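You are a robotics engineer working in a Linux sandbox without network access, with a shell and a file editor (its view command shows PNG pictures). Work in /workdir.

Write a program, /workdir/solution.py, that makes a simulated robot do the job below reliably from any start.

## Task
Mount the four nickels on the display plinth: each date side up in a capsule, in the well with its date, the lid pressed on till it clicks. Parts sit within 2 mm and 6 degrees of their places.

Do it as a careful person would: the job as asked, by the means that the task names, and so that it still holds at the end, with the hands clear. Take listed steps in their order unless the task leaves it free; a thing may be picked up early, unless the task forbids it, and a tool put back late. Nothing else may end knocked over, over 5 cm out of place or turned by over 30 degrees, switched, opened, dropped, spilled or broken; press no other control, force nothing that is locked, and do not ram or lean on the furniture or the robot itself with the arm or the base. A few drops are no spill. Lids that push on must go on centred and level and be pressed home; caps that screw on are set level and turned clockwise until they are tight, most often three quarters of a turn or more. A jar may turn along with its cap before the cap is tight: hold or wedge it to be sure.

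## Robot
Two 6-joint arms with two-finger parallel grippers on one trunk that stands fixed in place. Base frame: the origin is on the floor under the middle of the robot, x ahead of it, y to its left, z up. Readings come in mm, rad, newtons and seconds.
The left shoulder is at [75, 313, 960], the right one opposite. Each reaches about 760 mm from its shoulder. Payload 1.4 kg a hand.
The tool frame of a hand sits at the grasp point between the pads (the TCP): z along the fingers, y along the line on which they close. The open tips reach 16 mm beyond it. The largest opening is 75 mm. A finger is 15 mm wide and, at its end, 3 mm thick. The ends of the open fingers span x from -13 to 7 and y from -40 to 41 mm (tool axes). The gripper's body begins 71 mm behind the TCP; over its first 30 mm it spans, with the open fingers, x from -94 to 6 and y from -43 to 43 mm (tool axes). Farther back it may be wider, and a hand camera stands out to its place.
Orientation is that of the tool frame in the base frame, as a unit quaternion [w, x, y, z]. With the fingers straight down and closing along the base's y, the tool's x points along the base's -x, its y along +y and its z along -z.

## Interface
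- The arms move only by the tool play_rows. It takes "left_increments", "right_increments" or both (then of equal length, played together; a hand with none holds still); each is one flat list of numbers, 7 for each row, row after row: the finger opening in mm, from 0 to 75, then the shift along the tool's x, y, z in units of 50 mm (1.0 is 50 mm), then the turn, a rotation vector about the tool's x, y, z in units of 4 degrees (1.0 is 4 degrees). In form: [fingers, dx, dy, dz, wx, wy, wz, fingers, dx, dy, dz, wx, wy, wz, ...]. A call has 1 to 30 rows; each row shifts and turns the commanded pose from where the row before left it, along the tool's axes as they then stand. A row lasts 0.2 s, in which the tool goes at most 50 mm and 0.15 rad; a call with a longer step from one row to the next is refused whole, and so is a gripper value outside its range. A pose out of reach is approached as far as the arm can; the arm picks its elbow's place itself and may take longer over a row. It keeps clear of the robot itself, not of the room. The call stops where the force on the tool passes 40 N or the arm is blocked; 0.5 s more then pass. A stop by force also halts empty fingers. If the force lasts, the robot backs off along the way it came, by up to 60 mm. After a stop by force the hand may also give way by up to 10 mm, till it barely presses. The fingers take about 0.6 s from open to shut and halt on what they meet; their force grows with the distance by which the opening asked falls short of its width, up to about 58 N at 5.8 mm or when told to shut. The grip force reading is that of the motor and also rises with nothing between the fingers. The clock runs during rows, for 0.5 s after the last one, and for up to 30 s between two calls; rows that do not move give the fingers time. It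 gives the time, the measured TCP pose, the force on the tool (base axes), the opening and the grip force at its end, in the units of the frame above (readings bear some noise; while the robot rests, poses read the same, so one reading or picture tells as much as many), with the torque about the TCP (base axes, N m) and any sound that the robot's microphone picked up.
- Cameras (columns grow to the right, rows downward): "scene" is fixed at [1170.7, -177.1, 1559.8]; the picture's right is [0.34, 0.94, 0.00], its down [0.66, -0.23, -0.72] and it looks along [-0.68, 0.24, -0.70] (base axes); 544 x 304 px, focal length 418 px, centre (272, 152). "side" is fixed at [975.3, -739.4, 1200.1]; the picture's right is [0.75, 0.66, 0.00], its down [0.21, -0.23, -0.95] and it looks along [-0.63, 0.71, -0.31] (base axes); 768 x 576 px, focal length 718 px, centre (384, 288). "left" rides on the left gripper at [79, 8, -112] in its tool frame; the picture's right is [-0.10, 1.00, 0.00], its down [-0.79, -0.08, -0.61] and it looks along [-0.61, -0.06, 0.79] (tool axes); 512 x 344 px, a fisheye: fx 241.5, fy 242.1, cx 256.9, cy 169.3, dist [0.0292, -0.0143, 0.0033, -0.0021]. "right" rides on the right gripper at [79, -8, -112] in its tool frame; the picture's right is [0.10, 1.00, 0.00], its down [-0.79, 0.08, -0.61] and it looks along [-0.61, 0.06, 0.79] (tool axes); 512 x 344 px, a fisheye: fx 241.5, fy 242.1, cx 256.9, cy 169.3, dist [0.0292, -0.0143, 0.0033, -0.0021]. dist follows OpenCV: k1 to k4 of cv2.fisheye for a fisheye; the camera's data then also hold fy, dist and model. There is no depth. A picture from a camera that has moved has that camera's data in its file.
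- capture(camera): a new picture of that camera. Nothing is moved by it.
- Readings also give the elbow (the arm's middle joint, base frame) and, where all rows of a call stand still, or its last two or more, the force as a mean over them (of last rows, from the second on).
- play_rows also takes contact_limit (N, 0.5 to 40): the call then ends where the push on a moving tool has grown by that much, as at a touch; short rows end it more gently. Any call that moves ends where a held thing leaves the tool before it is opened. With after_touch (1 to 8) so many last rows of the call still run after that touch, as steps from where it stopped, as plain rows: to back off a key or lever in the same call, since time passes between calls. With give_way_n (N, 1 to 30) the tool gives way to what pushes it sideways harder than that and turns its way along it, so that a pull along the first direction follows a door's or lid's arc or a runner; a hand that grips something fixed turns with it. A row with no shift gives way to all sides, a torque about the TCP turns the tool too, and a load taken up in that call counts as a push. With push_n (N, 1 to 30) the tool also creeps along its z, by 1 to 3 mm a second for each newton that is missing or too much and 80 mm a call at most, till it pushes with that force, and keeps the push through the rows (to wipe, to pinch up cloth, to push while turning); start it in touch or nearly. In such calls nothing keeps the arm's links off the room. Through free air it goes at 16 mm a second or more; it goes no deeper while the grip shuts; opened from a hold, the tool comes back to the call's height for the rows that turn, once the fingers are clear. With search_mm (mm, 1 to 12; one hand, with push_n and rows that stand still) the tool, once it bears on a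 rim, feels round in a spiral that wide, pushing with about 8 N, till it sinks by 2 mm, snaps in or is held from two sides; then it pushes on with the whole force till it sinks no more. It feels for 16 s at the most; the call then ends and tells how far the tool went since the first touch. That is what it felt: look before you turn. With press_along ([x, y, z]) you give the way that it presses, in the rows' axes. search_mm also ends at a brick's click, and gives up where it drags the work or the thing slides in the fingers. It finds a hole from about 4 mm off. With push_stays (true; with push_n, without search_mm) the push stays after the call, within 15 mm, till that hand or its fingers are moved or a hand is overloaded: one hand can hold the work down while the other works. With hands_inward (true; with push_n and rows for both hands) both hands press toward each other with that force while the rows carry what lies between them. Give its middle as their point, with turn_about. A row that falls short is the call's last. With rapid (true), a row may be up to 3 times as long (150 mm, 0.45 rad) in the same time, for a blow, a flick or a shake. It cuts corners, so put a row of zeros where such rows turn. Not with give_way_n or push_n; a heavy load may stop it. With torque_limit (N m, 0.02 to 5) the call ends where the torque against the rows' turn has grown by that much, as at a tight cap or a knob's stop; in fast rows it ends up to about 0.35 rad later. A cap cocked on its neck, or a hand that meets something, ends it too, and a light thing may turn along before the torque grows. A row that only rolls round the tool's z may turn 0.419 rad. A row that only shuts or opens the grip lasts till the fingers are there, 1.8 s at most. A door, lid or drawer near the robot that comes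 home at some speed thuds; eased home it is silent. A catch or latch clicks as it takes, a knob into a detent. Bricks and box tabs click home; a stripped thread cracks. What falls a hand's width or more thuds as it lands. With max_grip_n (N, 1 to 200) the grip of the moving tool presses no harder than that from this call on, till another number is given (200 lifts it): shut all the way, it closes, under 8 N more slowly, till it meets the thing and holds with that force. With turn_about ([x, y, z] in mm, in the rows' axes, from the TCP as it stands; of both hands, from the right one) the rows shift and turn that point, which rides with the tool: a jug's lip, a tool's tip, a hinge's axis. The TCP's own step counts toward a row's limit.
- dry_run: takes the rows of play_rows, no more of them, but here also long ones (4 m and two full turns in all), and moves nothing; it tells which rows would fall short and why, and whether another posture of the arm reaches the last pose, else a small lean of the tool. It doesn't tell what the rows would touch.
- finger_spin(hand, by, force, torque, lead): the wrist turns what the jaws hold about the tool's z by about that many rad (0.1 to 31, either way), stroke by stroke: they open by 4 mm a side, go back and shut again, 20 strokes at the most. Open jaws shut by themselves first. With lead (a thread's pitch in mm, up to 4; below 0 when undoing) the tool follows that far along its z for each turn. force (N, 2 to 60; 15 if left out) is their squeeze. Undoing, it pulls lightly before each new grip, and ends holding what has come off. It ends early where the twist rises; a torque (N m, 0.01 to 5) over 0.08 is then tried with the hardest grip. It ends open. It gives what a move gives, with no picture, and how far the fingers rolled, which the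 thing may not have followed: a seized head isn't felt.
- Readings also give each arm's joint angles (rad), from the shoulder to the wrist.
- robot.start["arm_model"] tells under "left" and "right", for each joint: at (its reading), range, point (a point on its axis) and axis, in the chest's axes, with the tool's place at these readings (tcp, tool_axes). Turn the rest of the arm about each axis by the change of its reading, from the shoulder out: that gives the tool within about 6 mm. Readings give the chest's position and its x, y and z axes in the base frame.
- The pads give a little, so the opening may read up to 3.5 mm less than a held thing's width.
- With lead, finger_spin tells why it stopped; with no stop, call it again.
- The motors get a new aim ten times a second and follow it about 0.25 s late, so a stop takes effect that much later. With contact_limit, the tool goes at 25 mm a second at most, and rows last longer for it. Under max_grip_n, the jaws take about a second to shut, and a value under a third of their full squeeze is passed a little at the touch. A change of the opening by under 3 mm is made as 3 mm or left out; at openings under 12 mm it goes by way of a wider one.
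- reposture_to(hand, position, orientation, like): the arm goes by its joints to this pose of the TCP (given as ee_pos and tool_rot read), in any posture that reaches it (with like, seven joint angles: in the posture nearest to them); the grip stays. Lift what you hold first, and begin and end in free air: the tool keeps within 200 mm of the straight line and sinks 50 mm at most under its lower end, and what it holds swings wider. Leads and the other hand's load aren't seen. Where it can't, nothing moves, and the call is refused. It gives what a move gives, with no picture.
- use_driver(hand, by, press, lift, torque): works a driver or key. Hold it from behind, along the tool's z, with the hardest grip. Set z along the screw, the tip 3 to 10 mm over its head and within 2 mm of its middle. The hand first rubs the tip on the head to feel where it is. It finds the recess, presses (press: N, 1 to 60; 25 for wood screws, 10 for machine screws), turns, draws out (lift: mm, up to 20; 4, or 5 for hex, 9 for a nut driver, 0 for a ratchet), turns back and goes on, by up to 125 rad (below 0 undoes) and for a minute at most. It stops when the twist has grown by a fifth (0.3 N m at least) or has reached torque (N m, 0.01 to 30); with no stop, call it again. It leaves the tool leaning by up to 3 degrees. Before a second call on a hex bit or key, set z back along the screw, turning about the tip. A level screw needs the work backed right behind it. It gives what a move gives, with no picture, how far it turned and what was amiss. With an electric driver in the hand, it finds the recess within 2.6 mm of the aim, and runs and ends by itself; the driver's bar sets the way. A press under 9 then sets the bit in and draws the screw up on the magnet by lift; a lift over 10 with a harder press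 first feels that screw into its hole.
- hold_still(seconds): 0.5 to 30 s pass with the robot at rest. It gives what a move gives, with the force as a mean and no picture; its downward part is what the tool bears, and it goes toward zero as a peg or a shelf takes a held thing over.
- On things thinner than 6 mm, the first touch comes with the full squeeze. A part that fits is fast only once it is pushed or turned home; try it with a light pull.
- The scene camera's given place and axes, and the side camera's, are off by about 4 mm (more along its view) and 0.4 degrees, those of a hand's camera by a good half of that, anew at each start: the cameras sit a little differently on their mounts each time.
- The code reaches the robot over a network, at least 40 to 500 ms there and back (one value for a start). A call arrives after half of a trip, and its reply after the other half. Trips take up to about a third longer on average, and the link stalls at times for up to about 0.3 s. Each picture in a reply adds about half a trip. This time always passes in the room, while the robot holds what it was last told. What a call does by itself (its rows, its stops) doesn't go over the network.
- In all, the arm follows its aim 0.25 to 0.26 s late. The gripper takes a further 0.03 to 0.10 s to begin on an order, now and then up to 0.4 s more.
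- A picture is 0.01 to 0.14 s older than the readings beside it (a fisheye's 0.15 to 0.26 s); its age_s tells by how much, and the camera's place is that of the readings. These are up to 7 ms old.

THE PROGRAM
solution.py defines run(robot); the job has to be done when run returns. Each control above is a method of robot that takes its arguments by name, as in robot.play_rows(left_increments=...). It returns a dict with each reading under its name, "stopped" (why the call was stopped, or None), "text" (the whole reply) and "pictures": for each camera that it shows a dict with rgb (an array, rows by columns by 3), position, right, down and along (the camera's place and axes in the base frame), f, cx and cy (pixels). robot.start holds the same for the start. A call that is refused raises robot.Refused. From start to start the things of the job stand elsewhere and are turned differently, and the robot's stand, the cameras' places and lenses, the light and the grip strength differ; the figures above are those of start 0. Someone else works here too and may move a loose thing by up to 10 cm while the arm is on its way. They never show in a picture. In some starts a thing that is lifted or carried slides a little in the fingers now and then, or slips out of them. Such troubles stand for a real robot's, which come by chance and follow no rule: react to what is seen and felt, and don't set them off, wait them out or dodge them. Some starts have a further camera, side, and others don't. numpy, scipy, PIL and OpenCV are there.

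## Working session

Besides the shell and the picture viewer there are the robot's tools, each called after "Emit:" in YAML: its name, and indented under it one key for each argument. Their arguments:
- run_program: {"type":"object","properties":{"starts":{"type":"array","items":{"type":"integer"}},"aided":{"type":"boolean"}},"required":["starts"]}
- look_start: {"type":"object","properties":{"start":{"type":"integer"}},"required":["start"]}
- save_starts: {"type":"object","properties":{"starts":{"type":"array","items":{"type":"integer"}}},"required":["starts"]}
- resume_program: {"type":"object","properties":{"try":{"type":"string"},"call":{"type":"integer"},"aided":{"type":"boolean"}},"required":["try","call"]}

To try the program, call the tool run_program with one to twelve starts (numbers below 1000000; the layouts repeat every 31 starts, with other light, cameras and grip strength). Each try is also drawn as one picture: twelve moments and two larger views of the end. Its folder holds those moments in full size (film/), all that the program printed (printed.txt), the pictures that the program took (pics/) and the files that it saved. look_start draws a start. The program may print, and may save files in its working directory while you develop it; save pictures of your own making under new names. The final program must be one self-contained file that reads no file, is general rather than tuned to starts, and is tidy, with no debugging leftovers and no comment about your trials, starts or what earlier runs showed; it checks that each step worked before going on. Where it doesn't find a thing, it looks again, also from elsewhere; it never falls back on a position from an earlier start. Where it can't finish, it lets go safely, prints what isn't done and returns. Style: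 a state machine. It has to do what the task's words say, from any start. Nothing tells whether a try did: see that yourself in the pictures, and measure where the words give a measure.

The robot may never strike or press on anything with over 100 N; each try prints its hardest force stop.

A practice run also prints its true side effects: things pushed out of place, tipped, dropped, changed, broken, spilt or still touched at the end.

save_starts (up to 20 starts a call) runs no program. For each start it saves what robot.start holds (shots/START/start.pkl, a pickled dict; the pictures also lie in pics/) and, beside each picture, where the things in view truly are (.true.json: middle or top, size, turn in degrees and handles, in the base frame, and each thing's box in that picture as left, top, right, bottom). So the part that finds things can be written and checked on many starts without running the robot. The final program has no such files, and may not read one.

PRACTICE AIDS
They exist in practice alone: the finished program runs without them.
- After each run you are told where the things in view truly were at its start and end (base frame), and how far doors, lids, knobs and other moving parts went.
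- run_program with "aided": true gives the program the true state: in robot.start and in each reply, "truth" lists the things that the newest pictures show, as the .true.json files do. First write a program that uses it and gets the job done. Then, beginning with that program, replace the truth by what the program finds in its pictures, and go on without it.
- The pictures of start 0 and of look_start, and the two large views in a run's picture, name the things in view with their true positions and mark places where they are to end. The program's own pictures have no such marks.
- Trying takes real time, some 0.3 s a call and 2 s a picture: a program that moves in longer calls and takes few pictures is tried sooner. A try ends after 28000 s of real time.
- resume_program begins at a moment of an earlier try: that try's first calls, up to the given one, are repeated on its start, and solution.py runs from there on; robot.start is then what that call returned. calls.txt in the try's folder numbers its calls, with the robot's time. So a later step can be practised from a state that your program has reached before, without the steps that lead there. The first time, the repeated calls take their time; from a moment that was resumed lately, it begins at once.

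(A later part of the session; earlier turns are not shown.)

```bash
cd /workdir; cat src/f_world.py src/g_plan.py
```

```text
# ------------------------------------------------------------------ keeping track of boards and parts

def find_boards(view, camera, boards, others):
    """Searches a picture for boards one after another; gives the score and the pose of each."""
    unmasked, found = view.hidden.copy(), {}
    for board in others:
        view.hide(transform(inverse(camera) @ board.pose, board.hull()), 1)
    for board in boards:
        yaws = np.radians(np.arange(0, 360, 4))
        if not board.labels and len(board.parts) == len(SQUARE):
            yaws = yaws[:45]
        found[board] = search(view, camera, board.edges(from_afar=True), (520, 0, TABLE_HEIGHT), 450, yaws, 3.5)
        view.hide(transform(inverse(camera) @ found[board][1], board.hull()), 1)
    view.hidden = unmasked
    return found


def follow(view, board, pose, span, turn):
    """The pose of a board that a fixed camera sees within span and turn degrees of pose; None if it does not show."""
    yaws = flat(pose)[2] + np.radians(np.arange(-turn, turn + 1, 2))
    pose = search(view, view.pose, board.edges(from_afar=True), pose[:3, 3], span, yaws, 3.0)[1]
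    fit = Fit([(view, board.edges(), inverse(view.pose) @ pose)], [5, 5, 1e-3, 1e-5, 1e-5, 0.05], (4, 3, 2, 2))
    say("  follow", board.name, fit.count, fit.share)  # DEV
    return level(*flat(pose @ fit.motion)) if fit.count > 70 and fit.share > 0.6 else None


def new_spots(before, then, view, now, way):
    """Small spots in a fixed camera's picture that an earlier one lacks, the strongest and nearest to a way first.

    then and now hold the hulls of the known things in both pictures; what has moved between them is left aside.
    """
    view = View(view.lens)
    for thing in {*then, *now}:
        hulls = [things[thing] for things in (then, now) if thing in things]
        if len(hulls) == 1 or np.abs(hulls[0] - hulls[1]).max() > 8:
            for hull in hulls:
                view.hide(transform(inverse(view.pose), hull), 3)
    ground = np.stack(np.meshgrid(np.arange(320, 800, 3.0), np.arange(-600, 600, 3.0), TABLE_HEIGHT + 6, indexing="ij"), -1)[:, :, 0]
    pixels = view.project(transform(inverse(view.pose), ground))
    change = np.log((view.sample(pixels) + 25) / (before.sample(pixels) + 25))
    change -= ndimage.median_filter(change[::3, ::3], (9, 9, 1)).repeat(3, 0).repeat(3, 1)[:len(change), :change.shape[1]]
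    strength = cv2.GaussianBlur(np.linalg.norm(cv2.GaussianBlur(change, (0, 0), 1), axis=2) * view.shows(pixels), (0, 0), 2.5)
    peaks = (strength == ndimage.maximum_filter(strength, 13)) & (strength > 3 * np.median(strength[view.shows(pixels)]))
    distance = np.linalg.norm(ground[peaks][:, None, :2] - way[:, :2], axis=2).min(1)
    merit = strength[peaks] / (1 + (distance / 150) ** 2)
    say("SPOTS", np.median(strength[view.shows(pixels)]) * 100, *np.c_[ground[peaks][:, :2], strength[peaks] * 100][np.argsort(-merit)[:4]].round())  # DEV
    return ground[peaks][np.argsort(-merit)[:4]]


def fit_board(arm, board, view, guesses, rough):
    """The best fit of a board to a hand's picture from some guesses, and its pose in the camera's frame."""
    spread, reaches = ([8, 8, 8, 0.03, 0.03, 0.05], (9, 7, 5, 3, 2, 2)) if rough else ([2, 2, 2, 0.01, 0.01, 0.01], (5, 3, 2, 2))
    fits = [(Fit([(view, board.edges(), guess)], spread, reaches, transform(inverse(arm.mount @ guess), arm.tip)), guess)
            for guess in guesses]
    fit, guess = max(fits, key=lambda found: found[0].count * found[0].share)
    return fit, guess @ fit.motion


def locate(arm, board, view, span=0, turn=15):
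    """Fits the board in a hand's picture, and corrects the arm's bias and the board's pose to agree with it.

    With a span, the board is first searched for that far from its last pose and turned by up to turn degrees.
    """
    def guess(camera):
        yaws = flat(board.pose)[2] + np.radians(np.arange(-turn, turn + 1, 3))
        return inverse(camera) @ search(view, camera, board.edges(from_afar=True), board.pose[:3, 3], span, yaws, 3.0)[1]

    expected = inverse(arm.camera()) @ board.pose
    if span:
        fit, seen = fit_board(arm, board, view, [guess(arm.camera()), expected], True)
        if fit.share < 0.8 and not arm.sure and turn < 45:
            wrists = np.radians([*itertools.product(range(-9, 13, 3), (-4, 0, 4))])
            fit, seen = fit_board(arm, board, view, [guess(arm.camera(wrist)) for wrist in wrists], True)
        if board.labels:
            fit, seen = fit_board(arm, board, view, [seen @ frame(k * (ROW[1] - ROW[0])) for k in range(-2, 3)], True)
    else:
        fit, seen = fit_board(arm, board, view, [expected], False)
    trace("locate", arm, board, fit)  # DEV
    tip = inverse(arm.mount @ seen) @ frame(arm.tip)
    surprise = difference(board.pose @ tip, arm.pose())
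    moved = (length(surprise[:2]) > 30 or abs(surprise[5]) > 0.17) if arm.sure else length(surprise[:2]) > 55
    say("  surprise", surprise[:3], np.degrees(surprise[3:]), moved) if span else 0  # DEV
    if fit.count < (70 if moved else 30) or fit.share < (0.7 if moved or span and fit.count < 60 else 0.5):
        return False
    looseness = 20 if moved else 0.3 if arm.stance.tilt > 0 else 1
    weights = np.r_[np.array([1, 1, 1, 2, 2, 2.5]) * (0.015 if span else 0.005), np.array([5, 5, 0.01]) * looseness]
    for _ in range(4):
        pose, jacobian = arm.chain.forward(arm.now(), arm.tip)
        lever = np.cross(UP, pose[:3, 3] - board.pose[:3, 3])
        slope = np.c_[jacobian, -np.eye(6)[:, :2], -np.r_[lever, UP]]
        change = weights * (np.linalg.pinv(slope * weights) @ difference(board.pose @ tip, pose))
        arm.bias = arm.bias + change[:6]
        board.pose = level(*flat(board.pose) + change[6:])
    arm.sure = True
    return True


def note_dates(arm, board, view):
    """Keeps a flattened picture, free of shading, of each label that shows wholly and sharper than before."""
    grid = np.stack(np.meshgrid(np.arange(-20.5, 20.6, 0.25), np.arange(7.5, -7.6, -0.25), 0), -1)[:, :, 0]
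    for k, label in enumerate(board.labels):
        pixels = view.project(transform(inverse(arm.camera()) @ board.pose, grid + label))
        scale = np.linalg.svd([(pixels[0, -1] - pixels[0, 0]) / 41, (pixels[-1, 0] - pixels[0, 0]) / 15])[1][1]
        if scale > board.dates[k][0] and view.shows(pixels).all():
            shade = view.sample(pixels).mean(2)
            shade /= cv2.GaussianBlur(cv2.dilate(shade, np.ones((15, 15))), (0, 0), 8)
            board.dates[k] = (scale, shade - cv2.GaussianBlur(shade, (0, 0), 6))


def pair_dates(plinth, coin_board):
    """For each well the number of the coin label that looks like its own, and the lead over the next best pairing."""
    if any(patch is None for _, patch in plinth.dates + coin_board.dates):
        return None, 0
    likeness = np.array([[cv2.matchTemplate(coin, well[6:-6, 8:-8], cv2.TM_CCOEFF_NORMED).max()
                          for _, coin in coin_board.dates] for _, well in plinth.dates])
    wells = range(len(ROW))
    ranked = sorted((likeness[wells, order].sum(), order) for order in itertools.permutations(wells))
    say("DATES", ranked[-1][1], ranked[-1][0] - ranked[-2][0], likeness[wells, ranked[-1][1]], np.array([s for s, _ in plinth.dates + coin_board.dates]))  # DEV
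    return ranked[-1][1], ranked[-1][0] - ranked[-2][0]


def sight(arm, part, view):
    """Refines a part's place on its board; tells whether it is there. The height of a stray part follows from its size."""
    to_camera = inverse(arm.camera()) @ part.board.pose @ frame(part.place)
    spread = [3, 3, 8, 0.1, 0.1, 1e-5] if part.board.name == "table" else [3, 3, 1e-3, 1e-5, 1e-5, 1e-5]
    fit = Fit([(view, part.kind.edges, to_camera)], spread, (5, 3, 2, 2))
    trace("sight", arm, part, fit)  # DEV
    if fit.count < 0.4 * len(part.kind.edges) or fit.share < 0.55 or not -7 < part.place[2] + fit.state[2] < 32:
        return False
    part.place = part.place + fit.state[:3]
    return True


def scan(arm, part, view, span):
    """Searches for a part within span of its place, and takes it to be where it is found; tells whether it is."""
    camera, place, centre = arm.camera(), part.place, part.position()
    for _ in range(3):
        score, pose = max((search(view, camera, look, centre, span, [0], 1.5) for look in part.kind.looks), key=lambda found: found[0])
        part.place = transform(inverse(part.board.pose), pose[:3, 3])
        say("  scan", score, part.place)  # DEV
        if score > 0.15 and sight(arm, part, view):
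            return True
        view.hide(transform(inverse(camera) @ pose, part.kind.hull()), 0)
    part.place = place
    return False


def looks_empty(arm, capsule, view):
    """The floor of a capsule is plain, which a coin is only where its glare dazzles the camera."""
    floor = np.vstack([circle((0, 0, 4), radius, ANY, 0, count=int(8 * radius))[:, :3] for radius in np.arange(1, 7.6, 0.5)])
    pixels = view.project(transform(inverse(arm.camera()) @ capsule.board.pose, floor + capsule.place))
    shade = view.sample(pixels[None])[0, view.shows(pixels)].mean(1)
    say("  floor", len(shade) / len(floor), shade.std() / shade.mean() if len(shade) else 0, shade.mean() if len(shade) else 0)  # DEV
    return len(shade) > len(floor) / 2 and shade.std() < 0.065 * shade.mean() and shade.mean() < 230


def sight_held(arm, view):
    """Refines where the held part sits between the fingers; tells whether it is there."""
    to_camera = inverse(arm.mount) @ frame(arm.held_at, arm.stance.level)
    fit = Fit([(view, arm.held.kind.edges, to_camera)], [3, 0.5, 1e-3, 1e-5, 1e-5, 1e-5], (5, 3, 2, 2))
    trace("held", arm, arm.held, fit)  # DEV
    if fit.count < 12 or fit.share < 0.55:
        return False
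    arm.held_at = arm.held_at + arm.stance.level @ fit.state[:3]
    return True


# ------------------------------------------------------------------ where to slide the plinth when a well is out of reach
# Poses are (x, y, yaw) as the scene camera sees them.

GYRATION = 80.0         # turns the plinth's yaw into a length
ALLOWED_SHIFT, ALLOWED_TURN = 50.0, np.radians(30)
COMFORT = 12.0          # a margin beyond which nothing is gained
FRICTION_RADIUS = 83.0  # the larger, the less a push off its middle turns the plinth
STROKE = 10.0           # of the plinth, between two looks
CELL, SHIFT_CELLS, RIM_CELLS, TURNS = 4.0, 48, 30, np.radians(np.arange(-93, 94, 3))


def leeway(home, x, y, yaw):
    """How far a pose lies inside what still counts as the plinth's own place."""
    return np.minimum(ALLOWED_SHIFT - np.hypot(x - home[0], y - home[1]),
                      GYRATION * (ALLOWED_TURN - np.abs(wrap(yaw - home[2]))))


def astray(home, x, y, yaw):
    """A measure of how far a pose is from home that weighs most what exceeds the allowance."""
    return np.hypot(np.hypot(x - home[0], y - home[1]), GYRATION * wrap(yaw - home[2])) - np.minimum(leeway(home, x, y, yaw), COMFORT)


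def apart(pose, other):
    gap = difference(pose, other)
    return length((*gap[:2], GYRATION * gap[5]))


class Need:
    """What a slide is for: to bring each of some seats into a circle of easy reach."""

    def __init__(self, seats, circles):
        self.seats, self.circles = seats, circles

    def margin(self, x, y, yaw):
        margin = COMFORT
        for seat in self.seats:
            spot = x + 1j * y + np.exp(1j * yaw) * complex(*seat[:2])
            margin = np.minimum(margin, np.max([radius - np.abs(spot - complex(*centre)) for centre, radius in self.circles], 0))
        return margin


class Room:
    """The free table around the plinth: where there is no board and the picture shows no sharp edge."""

    def __init__(self, view, poses):
        plinth, self.start = next((board, flat(pose)) for board, pose in poses.items() if board.name == "plinth")
        view = View(view.lens)
        self.middle = SHIFT_CELLS + RIM_CELLS
        axis = np.arange(-self.middle, self.middle + 1) * CELL
        ground = np.stack(np.meshgrid(axis + self.start[0], axis + self.start[1], TABLE_HEIGHT, indexing="ij"), -1)[:, :, 0]
        taken = np.zeros(ground.shape[:2], bool)
        for board, pose in poses.items():
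            view.hide(transform(inverse(view.pose) @ pose, board.hull()), 6)
            if board is not plinth:
                taken |= (np.abs(transform(inverse(pose), ground)[..., :2]) < board.size / 2).all(-1)
        pixels = view.project(transform(inverse(view.pose), ground))
        shade = cv2.GaussianBlur(np.log(view.sample(pixels) + 30), (0, 0), 0.8)
        taken |= (np.hypot(*np.gradient(shade, axis=(0, 1))).max(2) > 0.16) & view.shows(pixels)
        self.gap = np.maximum(ndimage.distance_transform_edt(~taken) - 0.5, 0) * CELL
        self.rim = polyline(np.array(plinth.hull())[[0, 2, 6, 4, 0]], ANY, 0, spacing=7, inset=0)[:, :3]

    def gap_at(self, points):
        cells = ((points[..., :2] - self.start[:2]) / CELL).round().astype(int) + self.middle
        return self.gap[tuple(np.clip(cells, 0, 2 * self.middle).T)]

    def clearance(self, pose):
        return self.gap_at(transform(pose, self.rim)).min()

    def best_pose(self, need, home):
        """The margin and the pose, at the end of a free straight slide, that meets a need best and nearest to home."""
        side = 2 * SHIFT_CELLS + 1
        gaps = np.full((len(TURNS), side, side), np.inf)
        for layer, turn in zip(gaps, TURNS):
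            for i, j in (transform(frame(turn=(self.start[2] + turn) * UP), self.rim)[:, :2] / CELL).round().astype(int):
                np.minimum(layer, self.gap[RIM_CELLS + i:, RIM_CELLS + j:][:side, :side], out=layer)
        origin = np.array([len(TURNS) // 2, SHIFT_CELLS, SHIFT_CELLS])[:, None]
        steps = np.indices(gaps.shape).reshape(3, -1) - origin
        x, y, yaw = self.start[:, None] + steps[[1, 2, 0]] * np.array([CELL, CELL, TURNS[1] - TURNS[0]])[:, None]
        margin = need.margin(x, y, yaw)
        wanted = np.clip(gaps[tuple(origin)], 3, COMFORT)
        for share in np.linspace(0, 1, 17)[1:]:
            gap = gaps[tuple(origin + (share * steps).round().astype(int))]
            margin = np.minimum(margin, np.where(gap > 0, COMFORT * gap / wanted, -np.inf))
        best = np.argmax(margin - 0.04 * astray(home, x, y, yaw))
        return margin[best], np.array([x[best], y[best], yaw[best]])

    def pushes_from(self, start, circles):
        """Every free push that an arm can make within its circle of reach: the arm, the push, its length and where it ends."""
        least = min(2, self.clearance(start))
        for push, (arm, (centre, radius)) in itertools.product(PUSHES, circles.items()):
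            spot = transform(start, push.start(start, centre))
            if push.outward(start, centre) < -0.6 or self.gap_at(spot) < 4 or length(spot[:2] - centre) > radius:
                continue
            for distance, motion in push.strokes:
                pose = start @ motion
                if length(transform(pose, push.place)[:2] - centre) > radius or self.clearance(pose) < least:
                    break
                yield arm, push, distance, pose

    def best_push(self, circles, home):
        """The first of the one or two pushes that bring the plinth nearest to home; None if none helps."""
        best = astray(home, *self.start) - 3, None
        for first in self.pushes_from(level(*self.start), circles):
            alone = astray(home, *flat(first[3]))
            ends = [astray(home, *flat(second[3])) + 15 for second in self.pushes_from(first[3], circles)]
            best = min(best, (min([alone] + ends) + 0.1 * (alone - astray(home, *self.start)), first), key=lambda option: option[0])
        return best[1]


class Pinch:
    """A hold on the plinth: one finger in an empty well, the other on the outside, toward side."""

    def __init__(self, arm, seat, side, plinth):
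        outer = np.where(side, side * np.r_[plinth.size / 2, 0], seat)
        inner = seat + WELL_RADIUS * side
        self.arm, self.side, self.width = arm, side, length(outer - inner)
        self.place, self.outside = (inner + outer) / 2 + (PLINTH_TOP - WELL_DEPTH) * UP, outer + 12 * side

    def stance(self, pose, tilt_degrees):
        """The stance that holds the plinth at pose, with some reach to spare; None if there is none."""
        away = (transform(pose, self.place) - self.arm.base) * (1, 1, 0)
        yaw = heading(away) + wrap(2 * (heading(pose[:3, :3] @ self.side) + np.pi / 2 - heading(away))) / 2
        return self.arm.stance_for(transform(pose, self.place) + 8 * away / length(away), yaw, tilt_degrees)


class Push:
    """A push with the shut fingertips, square to the plinth's side."""

    def __init__(self, place, inward):
        self.place, self.inward = np.array(place, float), np.array(inward, float)
        turn = np.cross(self.place, self.inward) / FRICTION_RADIUS ** 2
        self.twist = np.r_[self.inward, turn] / length(self.inward + np.cross(turn, self.place))
        self.strokes = [(distance, self.motion(distance)) for distance in np.arange(15, 200, 15)]

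    def outward(self, pose, base):
        """How much of the push leads away from an arm's base."""
        away = transform(pose, self.place)[:2] - base[:2]
        return (pose[:3, :3] @ self.inward)[:2] @ away / length(away)

    def start(self, pose, base):
        """Where the fingertips come down; farther off where the fingers will lean over the plinth."""
        return self.place - (14 + 28 * max(0, -self.outward(pose, base))) * self.inward

    def motion(self, distance):
        """How the plinth moves, in its own frame, while the fingertips go a distance."""
        shift, turn = distance * self.twist[:3], distance * self.twist[3:]
        return frame(transform(frame(turn=turn / 2), shift) * np.sinc(turn[2] / (2 * np.pi)), turn)


PUSHES = [Push((x, 40 * side, 0), (0, -side, 0)) for side in (-1, 1) for x in np.linspace(-88, 88, 9)] + [
    Push((105 * side, y, 0), (-side, 0, 0)) for side in (-1, 1) for y in (-22, 0, 22)]
```

```bash
cd /workdir; sed -n 1,370p src/h_job.py
```

```text
# ------------------------------------------------------------------ the job

CARRY_HEIGHT = TABLE_HEIGHT + 50
CHECK_HEIGHT = TABLE_HEIGHT + 40
HIGH = TABLE_HEIGHT + 130
MOST_TRIM = 5.5         # an aim farther off its goal would lean on what is in the way
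PATIENCE = 7            # setbacks in a row before a well, or the job, is given up


class Well:
    def __init__(self, seat):
        self.seat, self.coin, self.stack, self.presses = seat, None, [], 0
        self.clicked = self.closed = self.given_up = False

    def wants(self):
        return (CAPSULE, COIN, LID, None)[len(self.stack)]

    def place_for(self, kind):
        """Capsules go in the middle of the well, the rest in the middle of the capsule."""
        return np.r_[(self.seat if kind is CAPSULE else self.stack[0].place)[:2], kind.ends]


class Errand:
    """One part's way with one arm: to its well, or to a place where it can be taken up again."""

    def __init__(self, arm, part, well, board, place):
        self.arm, self.part, self.well, self.board, self.place = arm, part, well, board, place
        self.nudges = self.searches = 0
        self.missed_at, self.pressed = None, False


class Job:
    """The state machine: each state is a method that gives the next one."""

    def __init__(self, robot):
        self.robot = robot
        self.arms = [Arm(robot, "left"), Arm(robot, "right")]
        self.boards = [Board(name) for name in ("plinth", "coin", "capsule", "lid")]
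        self.plinth, self.coin_board = self.boards[:2]
        self.table = Board("table")     # carries the parts that have strayed
        self.table.pose = level(0, 0, 0)
        self.coins = list(self.coin_board.parts)
        self.wells = [Well(seat) for seat in ROW]
        self.seen = {}                  # the boards' poses as the scene camera gives them
        self.home = self.active = self.errand = self.earlier = None
        self.calibrated = False
        self.slides = self.setbacks = 0     # since the job last got further
        self.pushes = 0

    def parts(self):
        return [part for board in self.boards + [self.table] for part in board.parts]

    def hulls(self):
        """Where the scene camera should see each board and each part."""
        things = {board: transform(pose, board.hull()) for board, pose in self.seen.items()}
        for part in self.parts():
            things[part] = transform(self.seen.get(part.board, part.board.pose), part.kind.hull() + part.place)
        return things

    # ---- moving about

    def retract(self, arm):
        arm.travel(arm.toward(arm.pose()[:3, 3], 440), max(CARRY_HEIGHT + 20, arm.pose()[2, 3]))
        arm.rise(TABLE_HEIGHT + 150)
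        arm.realign()

    def park(self):
        arm, self.active = self.active, None
        if arm:
            self.retract(arm)
            arm.use(UPRIGHT)
            arm.move(arm.joints_for(np.array([250, arm.base[1] + 20 * arm.side, TABLE_HEIGHT + 200])))

    def ready(self, arm, stance):
        """Parks the other arm and brings this one into a stance."""
        if self.active is not arm:
            self.park()
        elif arm.stance is not stance:
            self.retract(arm)
        self.active = arm
        if arm.stance is not stance:
            away = (arm.pose()[:3, 3] - arm.base) * (1, 1, 0)
            arm.use(stance)
            arm.move(arm.joints_for(arm.base * (1, 1, 0) + away * 420 / length(away) + HIGH * UP))

    def look(self, arm, board, span=0, doubtful=None):
        """A hand's picture in which the board has been located, leaving a doubtful part aside; None if it is not there."""
        view = arm.view()
        bare = view.hidden.copy()
        if arm.held:
            view.hide(transform(inverse(arm.mount) @ frame(arm.held_at, arm.stance.level), arm.held.kind.hull()))
        if doubtful:
            view.hide(transform(inverse(arm.camera()) @ frame(doubtful.position()), doubtful.kind.hull()), 6)
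        if board is self.table:
            for other in sorted(self.boards, key=lambda other: -other.gap(arm.pose()[:3, 3])) if span else ():
                if other.gap(arm.pose()[:3, 3]) < 90:
                    locate(arm, other, view, 25 if arm.sure else 80, 6)
        elif locate(arm, board, view, span) or not span and locate(arm, board, view, 15, 3):
            note_dates(arm, board, view)
        else:
            return None
        view.hidden = bare
        return view

    def find(self, arm, board):
        """Looks for a board from high above: from several sides of where it was, then all over the table."""
        last = board.pose
        arm.rise(HIGH)
        for offset in ((0, 70, 0), (-70, 0, 0), (0, -70, 0)):
            arm.travel(last[:3, 3] + np.multiply(offset, (1, arm.side, 1)), HIGH + 20)
            if locate(arm, board, arm.view(), 150, 90 if board.labels else 44):
                return
        for y in (-150, 50, 250) if self.setbacks else ():
            board.pose = level(540, y * arm.side, flat(last)[2])
            arm.travel(board.pose[:3, 3], HIGH + 20)
            if locate(arm, board, arm.view(), 200, 180):
                return
        board.pose = last
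        raise Trouble(f"the {board.name} board is not seen")

    def visit(self, arm, board, place):
        """Brings the tip over a place of a board and sees where the board is."""
        if board is self.table and not arm.sure:
            self.visit(arm, max(self.boards, key=lambda other: arm.spare(other.pose[:3, 3])), np.zeros(3))
        for _ in range(5):
            expected, low = transform(board.pose, place), arm.sure
            arm.travel(expected, CARRY_HEIGHT if low else HIGH)
            view = self.look(arm, board, 110)
            if view is None:
                self.find(arm, board)
            elif low and length(transform(board.pose, place) - expected) < 25:
                return view
        raise Trouble(f"the {board.name} board is not seen steadily")

    def steer(self, arm, board, place, across, heights, point=None):
        """Settles until the camera sees the tip, or another point of the tool, near enough to a place of the board."""
        def near():
            miss[:] = arm.pose(point)[:3, 3] - transform(board.pose, place)
            say("MISS", miss @ board.pose[:3, :3])  # DEV
            return length(miss[:2]) < across + slack and heights[0] - slack < miss[2] < heights[1] + slack + lands

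        miss, trim = np.zeros(3), arm.trim
        for attempt in range(20):
            slack, lands = 0.04 * attempt, np.clip(0.3 * (attempt - 6), 0, 2.5) if arm.held else 0
            arm.settle(transform(board.pose, place), point)
            found = near()
            if found:
                view = self.look(arm, board)
                if view is None:
                    raise Trouble(f"the {board.name} board is no longer seen")
                found = near()
            gain = max(0.25, 0.7 / (1 + attempt)) * np.array([1, 1, not heights[0] < miss[2] < heights[1] or across > 3])
            arm.trim = np.clip(arm.trim - gain * miss, -MOST_TRIM, MOST_TRIM)
            if found:
                return view
            if attempt > 2 and length(miss) > 7:
                break
        arm.trim = trim
        raise Trouble("the hand does not settle")

    def rub(self, arm, part, shift):
        """Draws a part along by shift, in its board's frame, with the shut fingertips on its middle."""
        board, top = part.board, part.place + part.kind.height * UP
        arm.opening = 3.0
        self.steer(arm, board, top + 8 * UP, 2, (-2.5, 2.5))
        shift = board.pose[:3, :3] @ shift
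        way = shift / max(length(shift), 0.5)
        arm.touch(transform(board.pose, top), 2)
        aim = arm.exert(arm.joints_for(arm.pose()[:3, 3] + shift + way), way - 2 * UP)
        arm.play([*np.linspace(arm.aim, aim, 7 + int(length(shift) / 3)), aim])
        say("RUB", shift, arm.pose()[:3, 3] - transform(board.pose, top))  # DEV
        arm.rise(CHECK_HEIGHT)
        arm.grip(part.kind.gape)

    def way_out(self, arm, part):
        """The first stretch of a short way for a stray part to where the open fingers have room; zeros if they have it."""
        def gaps(points):
            return np.min([board.gap(points) for board in beside]
                          + [np.linalg.norm((points - centre)[..., :2], axis=-1) - radius for centre, radius in discs], 0)

        def merit(shift):
            return min(gaps(spot + shift + fingers).min(), 9) + min(arm.spare(spot + shift), 0) - 0.05 * length(shift) + 2 * (not shift.any())

        spot = part.position()
        beside = [board for board in self.boards if board.gap(spot) > 0]
        discs = [(other.position(), other.kind.radius) for other in self.parts() if other is not part]
        discs += [(transform(board.pose, seat), 9) for board in self.boards[1:] for seat in (ROW if board.labels else SQUARE)]
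        across = arm.pose()[:3, 1] * (1, 1, 0)
        fingers = np.array([side * (part.kind.gape / 2 + 4) * across + back * np.cross(across, UP)
                            for side in (-1, 1) for back in (-10, 0, 15, 30)])
        shifts = [size * np.array([np.cos(angle), np.sin(angle), 0]) for size in range(0, 90, 8) for angle in np.radians(range(0, 360, 15))]
        least = min(gaps(spot), part.kind.radius) - 1
        shift = max((shift for shift in shifts if gaps(np.linspace(spot, spot + shift, 12)).min() > least), key=merit)
        return shift * min(1.2, 40 / max(length(shift), 1))

    def picture(self, camera):
        reply = self.robot.capture(camera=camera)
        trace("picture", self.arms[0], reply)  # DEV
        return View(reply["pictures"][camera])

    def spare(self, position):
        return max(arm.spare(position) for arm in self.arms)

    def well_spare(self, well):
        return self.spare(transform(self.plinth.pose, well.seat))

    # ---- states: finding things

    def survey(self):
        view = View(self.robot.start["pictures"]["scene"])
        orders = (self.boards, self.boards[:2] + self.boards[:1:-1])
        found = max((find_boards(view, view.pose, order, []) for order in orders),
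                    key=lambda found: sum(score for score, _ in found.values()))
        for board, (score, pose) in found.items():
            board.pose = self.seen[board] = pose
        self.earlier = view, self.hulls()
        return self.calibrate

    def calibrate(self):
        """Finds where each hand's camera sits, with a light board behind the dark fingers."""
        for arm in sorted(self.arms, key=lambda arm: arm.spare(self.plinth.pose[:3, 3])):
            self.ready(arm, OVERHEAD)
            tries = []
            for board in sorted(self.boards[1:], key=lambda board: -arm.spare(board.pose[:3, 3])):
                arm.travel(board.pose[:3, 3], HIGH)
                tries.append(arm.calibrate())
                if tries[-1][0] > 0.8:
                    break
            arm.mount = max(tries, key=lambda found: found[0])[1]
        self.calibrated = True
        return self.inspect

    def inspect(self):
        """Sees with a hand's camera where the plinth lies for the arms."""
        arm = max(self.arms, key=lambda arm: arm.spare(self.plinth.pose[:3, 3]))
        self.ready(arm, OVERHEAD)
        arm.opening = 75.0
        self.visit(arm, self.plinth, PLINTH_TOP * UP)
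        return self.decide

    def read_dates(self):
        """Pairs each well with the coin whose label looks the same."""
        for sharpness, offset in ((0.9, 35), (1.2, -30), (1.4, 20)):
            for board, k in itertools.product((self.plinth, self.coin_board), (1, 2, 0, 3)):
                if board.dates[k][0] < sharpness:
                    place = board.labels[k] + (0, offset, 0)
                    arm = max(self.arms, key=lambda arm: min(arm.spare(transform(board.pose, place)), 0) + (arm is self.active))
                    self.ready(arm, OVERHEAD)
                    arm.opening = 75.0
                    self.visit(arm, board, place)
            order, lead = pair_dates(self.plinth, self.coin_board)
            if lead > 0.15:
                for well, k in zip(self.wells, order):
                    well.coin = self.coins[k]
                return self.decide
        raise Trouble("the dates cannot be read")

    # ---- states: choosing the next step

    def decide(self):
        self.errand = None
        for arm in self.arms:
            arm.reach = arm.reach_in(OVERHEAD)
        work = self.waiting()
        say("DECIDE", [round(arm.reach) for arm in self.arms], [round(self.well_spare(well)) for well in self.wells])  # DEV
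        if not work:
            return self.finish if self.home is None else self.restore
        untouched = self.home is None and not self.plinth.parts
        if self.empty_wells() and self.slides < 4 and min(map(self.well_spare, work)) < (4 if untouched else -4):
            return self.slide
        if self.wells[0].coin is None:
            return self.read_dates
        options = [option for well in work for option in self.options(well)]
        if not options:
            work[0].given_up = self.setbacks > 2
            raise Trouble(f"no {work[0].wants().name} is within reach")
        self.errand = min(options, key=lambda option: option[0])[1]
        return self.pick if self.errand.well.wants() else self.press

    def waiting(self):
        return [well for well in self.wells if not (well.closed or well.given_up)]

    def empty_wells(self):
        return [well for well in self.wells if not self.plinth.parts_at(well.seat)]

    def reaching(self, position):
        """The arms that reach a position with ease, else the one that just does."""
        return [arm for arm in self.arms if arm.spare(position) >= np.clip(self.spare(position), -RESERVE, 0)]

    def options(self, well):
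        """The errands that bring the well's next part to it or nearer, each with its rank."""
        kind, workers = well.wants(), self.reaching(transform(self.plinth.pose, well.seat))
        if kind is None:
            for arm in workers:
                yield (-1, arm is not self.active), Errand(arm, well.stack[-1], well, self.plinth, well.place_for(LID))
        for part in self.parts():
            if part.kind is not kind or part.board is self.plinth or kind is COIN and part is not well.coin or any(
                    other.place[2] + other.kind.hollow > part.place[2] + 1 for other in part.board.parts_at(part.place) if other is not part):
                continue
            for arm in self.reaching(part.position()):
                ease = (arm is not self.active, self.well_spare(well), -arm.spare(part.position()))
                if arm in workers:
                    yield (part.board.name == kind.name, *ease), Errand(arm, part, well, self.plinth, well.place_for(kind))
                    continue
                for seat in ROW:
                    shared = min(other.spare(transform(self.coin_board.pose, seat)) for other in self.arms)
                    below = self.coin_board.parts_at(seat)
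                    if shared > 0 and (not below or kind is not COIN and all(other.kind is COIN for other in below)):
                        top = PEDESTAL_TOP + sum(other.kind.height for other in below)
                        yield (2 + len(below), *ease, -shared), Errand(arm, part, well, self.coin_board, seat + (top - kind.hollow) * UP)

    # ---- states: handling parts

    def pick(self):
        arm, part = self.errand.arm, self.errand.part
        kind, board = part.kind, part.board
        say("PICK", kind.name, arm.hand, board.name, part.place, "spare", arm.spare(part.position()))  # DEV
        self.ready(arm, OVERHEAD)
        arm.opening = kind.gape
        view = self.visit(arm, board, part.place)
        seen = scan(arm, part, view, 25) if board is self.table else sight(arm, part, view)
        if arm.spare(part.position()) < -RESERVE:
            raise Trouble(f"the {kind.name} is out of reach")
        seen |= sight(arm, part, self.steer(arm, board, part.place + (kind.height + 7) * UP, 4, (-4, 4)))
        if seen and board is self.table and part.rubs < 4 and self.way_out(arm, part).any():
            return self.clear
        for again in (True, True, False) if seen and board is not self.table else (False,):
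            if board is self.table:
                sight(arm, part, self.steer(arm, board, part.place + 3 * UP, 1.2, (-3, 3)))
                arm.touch(part.position(), 1.5)
                part.place[2] = arm.pose()[2, 3] - TABLE_HEIGHT
            else:
                sight(arm, part, self.steer(arm, board, part.place + kind.grip * UP, 1.5, (-1.0, 0.6)))
            arm.grip(0, max_grip_n=20)
            arm.held_at = transform(inverse(arm.pose((0, 0, 0))), part.position()) * (1, 0, 1)
            say("HELD", arm.stance.level.T @ (arm.held_at - arm.tip), arm.read("opening"), truth(part))  # DEV
            if arm.grips(kind) and not (again and arm.held_height() + kind.grip > 2):
                arm.held, arm.clicked, self.errand.well.presses, part.rubs = part, False, 0, 0
                board.parts.remove(part)
                arm.rise(CARRY_HEIGHT)
                return self.put
            arm.grip(kind.gape)
        board.parts.remove(part)
        self.errand.missed_at = part.position()
        raise Trouble(f"the {kind.name} is not gripped")

    def clear(self):
        """Draws a stray part away from what would be in the fingers' way."""
        arm, part = self.errand.arm, self.errand.part
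        part.rubs += 1
        shift = self.way_out(arm, part)
        self.rub(arm, part, shift)
        part.place = part.place + 0.7 * shift
        return self.pick

    def put(self):
        errand = self.errand
        arm, part, board, place = errand.arm, errand.part, errand.board, errand.place
        mounts = board is self.plinth
        release = np.r_[place[:2], part.kind.released + arm.held_height() if mounts else place[2] + 0.7]
        say("PUT", part.kind.name, arm.hand, board.name, release, "spare", arm.spare(transform(board.pose, place)))  # DEV
        self.ready(arm, OVERHEAD)
        release = release + inject(self)  # DEV
        sight_held(arm, self.visit(arm, board, place))
        arm.reach = arm.reach_in(OVERHEAD)
        if arm.spare(transform(board.pose, place)) < (-8 if self.empty_wells() and self.slides < 4 else -RESERVE) and board is not part.board:
            self.setbacks += 1
            return self.put_back
```

```bash
cd /workdir; sed -n 371,720p src/h_job.py; cat src/z_run.py
```

```text
        sight_held(arm, self.steer(arm, board, release + 9 * UP, 4, (-4, 4), arm.held_at))
        self.steer(arm, board, release, 0.6 if mounts else 1.2, (-2.0, 1.0), arm.held_at)
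        arm.held = None
        part.lay(board, place)
        arm.grip(part.kind.gape)
        arm.rise(CHECK_HEIGHT)
        return self.check

    def put_back(self):
        errand = self.errand
        self.errand = Errand(errand.arm, errand.part, errand.well, errand.part.board, errand.part.place)
        return self.put

    def check(self):
        """Sees whether the part that was let go lies in its seat."""
        errand = self.errand
        arm, part, board, well = errand.arm, errand.part, errand.board, errand.well
        self.ready(arm, OVERHEAD)
        arm.opening = part.kind.gape
        near = length(arm.pose()[:3, 3] - part.position()) < 45
        view = near and self.look(arm, board, doubtful=part) or self.visit(arm, board, part.place)
        in_capsule = board is self.plinth and part.kind is COIN
        if in_capsule and sight(arm, well.stack[0], view):
            errand.place = well.place_for(COIN)
        gone = in_capsule and looks_empty(arm, well.stack[0], view)
        seen = not gone and (sight(arm, part, view) or scan(arm, part, view, 14))
        off = length((part.place - errand.place)[:2])
        say("CHECK", part.kind.name, seen, part.place - errand.place, truth(part))  # DEV
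        well.stack = [other for other in well.stack if other is not part]
        well.clicked |= arm.clicked and part.kind is LID and board is self.plinth
        if gone or not (seen or in_capsule or errand.searches or well.clicked):
            board.parts.remove(part)
            errand.missed_at = part.position()
            raise Trouble(f"the {part.kind.name} is not seen in its place")
        if board is self.plinth:
            allowed = part.kind.snug + 0.2 * self.setbacks + (0.8 if errand.nudges else 0)
            sits = well.clicked or off < allowed and well.presses < 2 and (seen or errand.nudges or self.setbacks > 3)
            if sits or errand.nudges > 3 and off < 2.5:
                well.stack.append(part)
                well.closed = errand.pressed
                if well.closed or part.kind is not LID:
                    self.slides = self.setbacks = 0
                return self.decide
            if in_capsule and errand.nudges < 4 and off < 10:
                return self.nudge
        if board is self.plinth or off > 7:
            board.parts.remove(part)
            part.lay(self.table, part.position() - TABLE_HEIGHT * UP)
            raise Trouble(f"the {part.kind.name} does not sit in its place")
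        return self.decide

    def nudge(self):
        """Rubs a coin that may lie askew toward its seat."""
        errand = self.errand
        arm, coin = errand.arm, errand.part
        errand.nudges += 1
        gap = (errand.place - coin.place) * (1, 1, 0)
        self.rub(arm, coin, gap)
        coin.place = (coin.place + errand.place) / 2 if length(gap) > 3 else errand.place
        return self.check

    def press(self):
        """Presses the lid home with the shut fingertips, harder until it clicks."""
        arm, well = self.errand.arm, self.errand.well
        top = well.place_for(LID) + LID.height * UP
        if arm is not self.active or length(arm.pose()[:3, 3] - transform(self.plinth.pose, top)) > 40:
            self.ready(arm, OVERHEAD)
            self.visit(arm, self.plinth, top)
        arm.opening, arm.clicked = 3.0, well.clicked
        well.presses += 1
        self.steer(arm, self.plinth, top + 11 * UP, 1.5, (-3, 2.5))
        joints = arm.joints_for(transform(self.plinth.pose, top))
        way = 0.4 * arm.pose()[:3, 2] * (1, 1, 0) - UP
        for force in (1, 6, 10, 13, 16, 19, 22):
            aim = arm.exert(joints, force * way)
            arm.play(arm.ramp([aim], 6) + [aim])
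            if arm.clicked and force > 12:
                break
        say("PRESS", force, arm.clicked, (1e3 * (arm.aim - arm.joints())).round())  # DEV
        arm.move(joints, pace=10)
        arm.rise(CHECK_HEIGHT)
        if not arm.clicked:
            raise Trouble("the lid does not click")
        well.clicked, self.errand.pressed = True, True
        arm.grip(LID.gape)
        return self.check

    # ---- states: sliding the plinth

    def overview(self):
        """Parks the arms and follows the boards with the scene camera. The plinth's own place moves with it when another moves it."""
        self.park()
        view = self.picture("scene")
        for board in self.boards:
            poses = (follow(view, board, self.seen[board], span, turn) for span, turn in ((25, 6), (140, 44), (400, 180)))
            pose = next((pose for pose in poses if pose is not None), None)
            if pose is None:
                continue
            if board is self.plinth and self.home is not None and apart(pose, self.seen[board]) > 25:
                self.home = self.home + flat(pose) - flat(self.seen[board])
            if apart(pose, board.pose) > 40:
                board.pose = pose
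            self.seen[board] = pose
        return view

    def track(self, arm, expected):
        """Follows the plinth with the scene camera while an arm moves it; tells whether it shows."""
        plinth, before, view = self.plinth, self.seen[self.plinth], self.picture("scene")
        for hull in arm.limbs():
            view.hide(transform(inverse(view.pose), hull))
        found = follow(view, plinth, expected, 22, 10)
        self.seen[plinth] = expected if found is None else found
        plinth.pose = level(*flat(plinth.pose) + flat(self.seen[plinth]) - flat(before))
        return found is not None

    def review(self):
        """Clears the hand after it has moved the plinth, and sees where that has got to."""
        self.active.rise(CARRY_HEIGHT)
        home, self.home = self.home, None
        offset = flat(self.seen[self.plinth]) - flat(self.plinth.pose)
        self.earlier = self.overview(), self.hulls()
        self.home, self.plinth.pose = home, level(*flat(self.seen[self.plinth]) - offset)

    def slide(self):
        """Slides the plinth, no farther than it must, to where the arms reach the wells that wait."""
        plinth = self.plinth
        self.slides += 1
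        room = Room(self.overview(), self.seen)
        self.home = room.start if self.home is None else self.home
        offset = room.start - flat(plinth.pose)
        need = Need([well.seat for well in self.waiting()], [(arm.base[:2] + offset[:2], arm.reach - 4) for arm in self.arms])
        margin, goal = room.best_pose(need, self.home)
        say("SLIDE", margin, (goal - room.start) * (1, 1, 57.3), "offset", offset)  # DEV
        if margin < need.margin(*room.start) + 2:
            return self.inspect
        pinch, stance = self.choose_pinch([level(*pose - offset) for pose in np.linspace(room.start, goal, 7)], room)
        arm = pinch.arm
        self.ready(arm, stance)
        arm.opening = min(75.0, pinch.width + 20)
        self.visit(arm, plinth, pinch.place)
        self.steer(arm, plinth, pinch.place + 16 * UP, 4, (-4, 4))
        self.steer(arm, plinth, pinch.place + 6 * UP, 2.5, (-2, 2))
        arm.touch(transform(plinth.pose, pinch.place), 1.5)
        arm.grip(0, max_grip_n=200)
        say("PINCH", arm.hand, pinch.place, pinch.width, np.degrees(stance.tilt), stance.roll, arm.read("opening"), arm.now()[2])  # DEV
        try:
            self.tow(arm, pinch, goal, lambda pose: need.margin(*pose) > min(margin - 2, 9))
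            arm.move(arm.now(), pace=10)
        except (Trouble, self.robot.Refused) as trouble:
            print(f"The hold on the plinth ended early: {trouble}")
            say("TOW", trouble)  # DEV
        arm.grip(min(75.0, arm.read("opening") + 16))
        self.review()
        reached = need.margin(*flat(self.seen[plinth]))
        say("SLID", reached, leeway(self.home, *flat(self.seen[plinth])))  # DEV
        if apart(self.seen[plinth], level(*goal)) < apart(level(*room.start), level(*goal)) - 15:
            self.slides = min(self.slides, 1)
        return self.slide if reached < min(margin - 5, 2) and self.slides < 4 else self.inspect

    def choose_pinch(self, path, room):
        """The hold that is firmest and lasts longest along the path, and the stance that takes it."""
        best = ((0,), None, None)
        for arm, well, tilt in itertools.product(self.arms, self.empty_wells(), (36, 42, 46)):
            for side in [(0, -1, 0)] + [(np.sign(well.seat[0]), 0, 0)] * (well in self.wells[1:-1]):
                pinch = Pinch(arm, well.seat, np.array(side, float), self.plinth)
                stances = list(itertools.takewhile(bool, (pinch.stance(pose, tilt) for pose in path)))
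                if len(stances) > 1 and room.gap_at(transform(level(*room.start), pinch.outside)) > 0:
                    elbow = arm.solve(transform(path[0], pinch.place), stances[0])[2]
                    merit = (min(len(stances), 3), elbow > EASY_ELBOW, pinch.width, len(stances), min(elbow, 0.9), -abs(tilt - 42))
                    best = max(best, (merit, pinch, stances[0]), key=lambda option: option[0])
        if best[1] is None:
            raise Trouble("the plinth is out of reach")
        return best[1:]

    def tow(self, arm, pinch, goal, enough):
        """Draws the held plinth straight toward goal, stroke by stroke, until it is far enough or the hold gives."""
        def left():
            gap = goal - flat(self.seen[self.plinth])
            return np.r_[gap[:2], GYRATION * wrap(gap[2])]

        plinth, pull, whole, gripped, blind = self.plinth, 3.5, left(), arm.read("opening"), 0
        for _ in range(int(length(whole) / 6) + 8):
            before, seen, hand = left(), self.seen[plinth], arm.pose()
            if enough(flat(seen)) or length(before) < 3 or blind > 3 or not pinch.width - 7 < arm.read("opening") < gripped + 0.7:
                break
            step = before - whole * max(0, (before @ whole / length(whole) - STROKE) / length(whole))
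            step *= min(1, 1.3 * STROKE / length(step))
            way = step / length(step)
            target = level(*flat(plinth.pose) + step / (1, 1, GYRATION)) @ inverse(plinth.pose) @ hand
            joints = arm.chain.solve(frame(target[:3, 3], tool_turn(heading(target[:3, 2]), arm.stance.tilt)), arm.now(), arm.tip)
            if not arm.manages(joints):
                break
            force = pull * way * (1, 1, 0)
            torque = (pull * GYRATION * way[2] + np.cross(plinth.pose[:3, 3] - hand[:3, 3], force)[2]) * UP
            aim = arm.exert(joints, force - 1.2 * UP, torque)
            arm.play(arm.ramp([aim], 8) + [aim])
            carried = [level(*pose[:2, 3], heading(pose[:3, 2])) for pose in (arm.pose(), hand)]
            expected = level(*flat(seen) + flat(carried[0] @ inverse(carried[1]) @ plinth.pose) - flat(plinth.pose))
            blind = 0 if self.track(arm, expected) else blind + 1
            say("TOW", pull, step, before - left(), "blind", blind, (flat(expected) - flat(self.seen[plinth])) * (1, 1, 80),  # DEV
                "z", arm.pose()[2, 3] - 760, arm.read("opening"), (1e3 * (arm.aim - arm.joints())).round())  # DEV
            pull = np.clip(pull + 0.1 * (0.7 * step - (before - left())) @ way + 0.3 * (length(before - left()) < 2), 2, 8.5)

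    def restore(self):
        """Pushes the plinth back toward its own place."""
        plinth, room = self.plinth, Room(self.overview(), self.seen)
        say("RESTORE", leeway(self.home, *room.start), (room.start - self.home) * (1, 1, 57.3))  # DEV
        if leeway(self.home, *room.start) > 6 or self.pushes >= 6:
            return self.finish
        self.pushes += 1
        offset = room.start - flat(plinth.pose)
        choice = room.best_push({arm: (arm.base[:2] + offset[:2], arm.reach_in(PUSHING) - 6) for arm in self.arms}, self.home)
        if choice is None:
            return self.finish
        arm, push, distance, goal = choice
        say("PUSH", arm.hand, push.place, distance, (flat(goal) - self.home) * (1, 1, 57.3))  # DEV
        self.ready(arm, PUSHING)
        arm.opening, start = 3.0, push.start(plinth.pose, arm.base)
        self.visit(arm, plinth, start)
        self.steer(arm, plinth, start + 28 * UP, 2.5, (-4, 4))
        arm.touch(transform(plinth.pose, start), 1.5)
        try:
            self.shove(arm, push, distance, goal, room)
            arm.move(arm.joints_near(arm.pose()[:3, 3] + plinth.pose[:3, :3] @ (4 * UP - 8 * push.inward), 0), pace=10)
        except (Trouble, self.robot.Refused) as trouble:
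            print(f"The push on the plinth ended early: {trouble}")
            say("SHOVE", trouble)  # DEV
        self.review()
        return self.restore

    def shove(self, arm, push, distance, goal, room):
        """Slides the fingertips along the table, stroke by stroke, as long as that brings the plinth nearer to goal."""
        plinth, force, floor, blind = self.plinth, 1.0, arm.pose()[2, 3], 0
        for _ in range(int(distance / 6) + 8):
            seen, hand, inward = self.seen[plinth], arm.pose()[:3, 3], plinth.pose[:3, :3] @ push.inward
            ahead, lifted = seen @ push.motion(STROKE), hand[2] > floor + 5
            if (apart(ahead, goal) > apart(seen, goal) or leeway(self.home, *flat(seen)) > 20
                    or room.clearance(ahead) < min(2, room.clearance(seen)) or blind > 4 or hand[2] > floor + 13):
                break
            standoff = (transform(plinth.pose, push.place) - hand) @ inward
            target = transform(plinth.pose @ push.motion(0 if lifted else STROKE), push.place - standoff * push.inward)
            joints = arm.solve(np.r_[target[:2], min(hand[2], floor)], PUSHING)
            if not arm.manages(joints):
                break
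            aim = arm.exert(joints, (1 if lifted else force) * inward - 2.2 * UP)
            arm.play(arm.ramp([aim], 8) + [aim])
            gone = length((arm.pose()[:3, 3] - hand)[:2])
            blind = 0 if self.track(arm, seen @ push.motion(max(0, gone - max(0, standoff - 10)))) else blind + 1
            say("SHOVE", force, standoff, gone, (flat(self.seen[plinth]) - flat(seen)) * (1, 1, 80), "model", (flat(seen @ push.motion(gone)) - flat(seen)) * (1, 1, 80),  # DEV
                blind, "z", arm.pose()[2, 3] - 760, (1e3 * (arm.aim - arm.joints())).round())  # DEV
            if not lifted:
                force = np.clip(force + 0.12 * (0.8 * STROKE - gone), 1, 8)

    # ---- states: after trouble

    def recover(self):
        """Gets the hand free, then takes the work up again or gives it up."""
        arm, errand = self.active, self.errand
        if arm:
            if arm.held and not arm.grips(arm.held.kind):
                errand.missed_at, arm.held = arm.pose(arm.held_at)[:3, 3], None
            if not arm.held and arm.read("opening") > 8:
                arm.grip(min(75, arm.read("opening") + 10))
            arm.rise(max(CARRY_HEIGHT, arm.pose()[2, 3]))
            if arm.adrift and not arm.held:
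                self.retract(arm)
        holds = arm and arm.held
        if self.setbacks > PATIENCE:
            if errand is None or errand.well.given_up:
                return self.finish
            errand.well.given_up, self.setbacks = True, 0
            return self.put_back if holds else self.decide
        if holds:
            return self.put
        if self.setbacks % 2 == 0 or errand is None:
            self.overview()
        if errand is None:
            return self.inspect if self.calibrated else self.calibrate
        if errand.part not in self.parts():
            return self.seek if errand.searches < 2 else self.decide
        return self.check if errand.part.board is errand.board is not self.table else self.decide

    def seek(self):
        """Looks for a part that has gone astray: where the scene has changed, then all along its way."""
        errand = self.errand
        part, missed_at, origin = errand.part, errand.missed_at, errand.part.position()
        errand.searches += 1
        way = np.linspace(missed_at, origin, int(length(missed_at - origin) / 80) + 2)
        spots = [(spot, 28) for spot in new_spots(*self.earlier, self.overview(), self.hulls(), way)]
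        spots += [(spot, 75) for spot in way] + [(missed_at + 80 * np.array([np.cos(angle), np.sin(angle), 0]), 100)
                                                 for angle in np.radians(np.arange(0, 360, 72))]
        known = [(other.board, other.place, other.kind) for other in self.parts()]
        known += [(self.boards[-1], seat + (LID.waits + 1) * UP, COIN) for seat in SQUARE]     # posts as wide as a coin
        for spot, span in spots:
            arm = errand.arm if errand.arm.spare(spot) > -40 else max(self.arms, key=lambda arm: arm.spare(spot))
            if arm.solve(arm.toward(np.r_[spot[:2], HIGH - 40], arm.reach - 40), OVERHEAD) is None:
                continue
            self.ready(arm, OVERHEAD)
            arm.opening = 75.0
            arm.travel(spot, HIGH - 40)
            view = self.look(arm, self.table, span)
            wells = [(self.plinth, seat + CAPSULE.ends * UP, CAPSULE) for seat in ROW if span > 30]
            for board, place, kind in known + wells:
                view.hide(transform(inverse(arm.camera()) @ board.pose @ frame(place), kind.hull()), 2)
            stray = Part(part.kind, self.table, (*spot[:2], BOARD_TOP))
            if scan(arm, stray, view, span):
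                say("FOUND", stray.place, truth(stray))  # DEV
                for board, place, within in ((errand.board, errand.place, 9), (part.board, part.place, 4)):
                    there = transform(inverse(board.pose), stray.position())
                    if board is not self.table and length((there - place)[:2]) < within and there[2] > place[2] - 8:
                        part.lay(board, (*there[:2], place[2]))
                        return self.check if board is errand.board else self.decide
                part.lay(self.table, stray.place)
                return self.decide
        if length((missed_at - transform(errand.board.pose, errand.place))[:2]) < 12:
            part.lay(errand.board, errand.place)
            return self.check
        raise Trouble(f"the {part.kind.name} is not found")

    # ---- states: the end

    def finish(self):
        """Lays down what a hand may still hold, and clears the hands."""
        arm = self.active
        if arm and arm.held:
            arm.touch(arm.pose()[:3, 3] * (1, 1, 0) + (TABLE_HEIGHT + 12) * UP, 2)
            kind, arm.held = arm.held.kind, None
            arm.grip(kind.gape)
            arm.rise(CARRY_HEIGHT)
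        self.park()
        say("DONE")  # DEV
        return None

    def report(self):
        for number, well in enumerate(self.wells, 1):
            if not well.closed:
                lack = f"has no {well.wants().name}" if well.wants() else "has a lid that is not pressed home"
                print(f"Not done: well {number} {lack}.")
        if self.home is not None and leeway(self.home, *flat(self.seen[self.plinth])) < 0:
            print("Not done: the plinth is not back in its place.")
        if all(well.closed for well in self.wells):
            print("All four nickels are mounted.")


def run(robot):
    job = Job(robot)
    state = job.survey
    while state:
        try:
            state = state()
        except (Trouble, robot.Refused) as trouble:
            print(f"Setback in {state.__name__}: {trouble}")
            job.setbacks += 1
            state = job.recover if job.setbacks < 2 * PATIENCE else None
    job.report()
```

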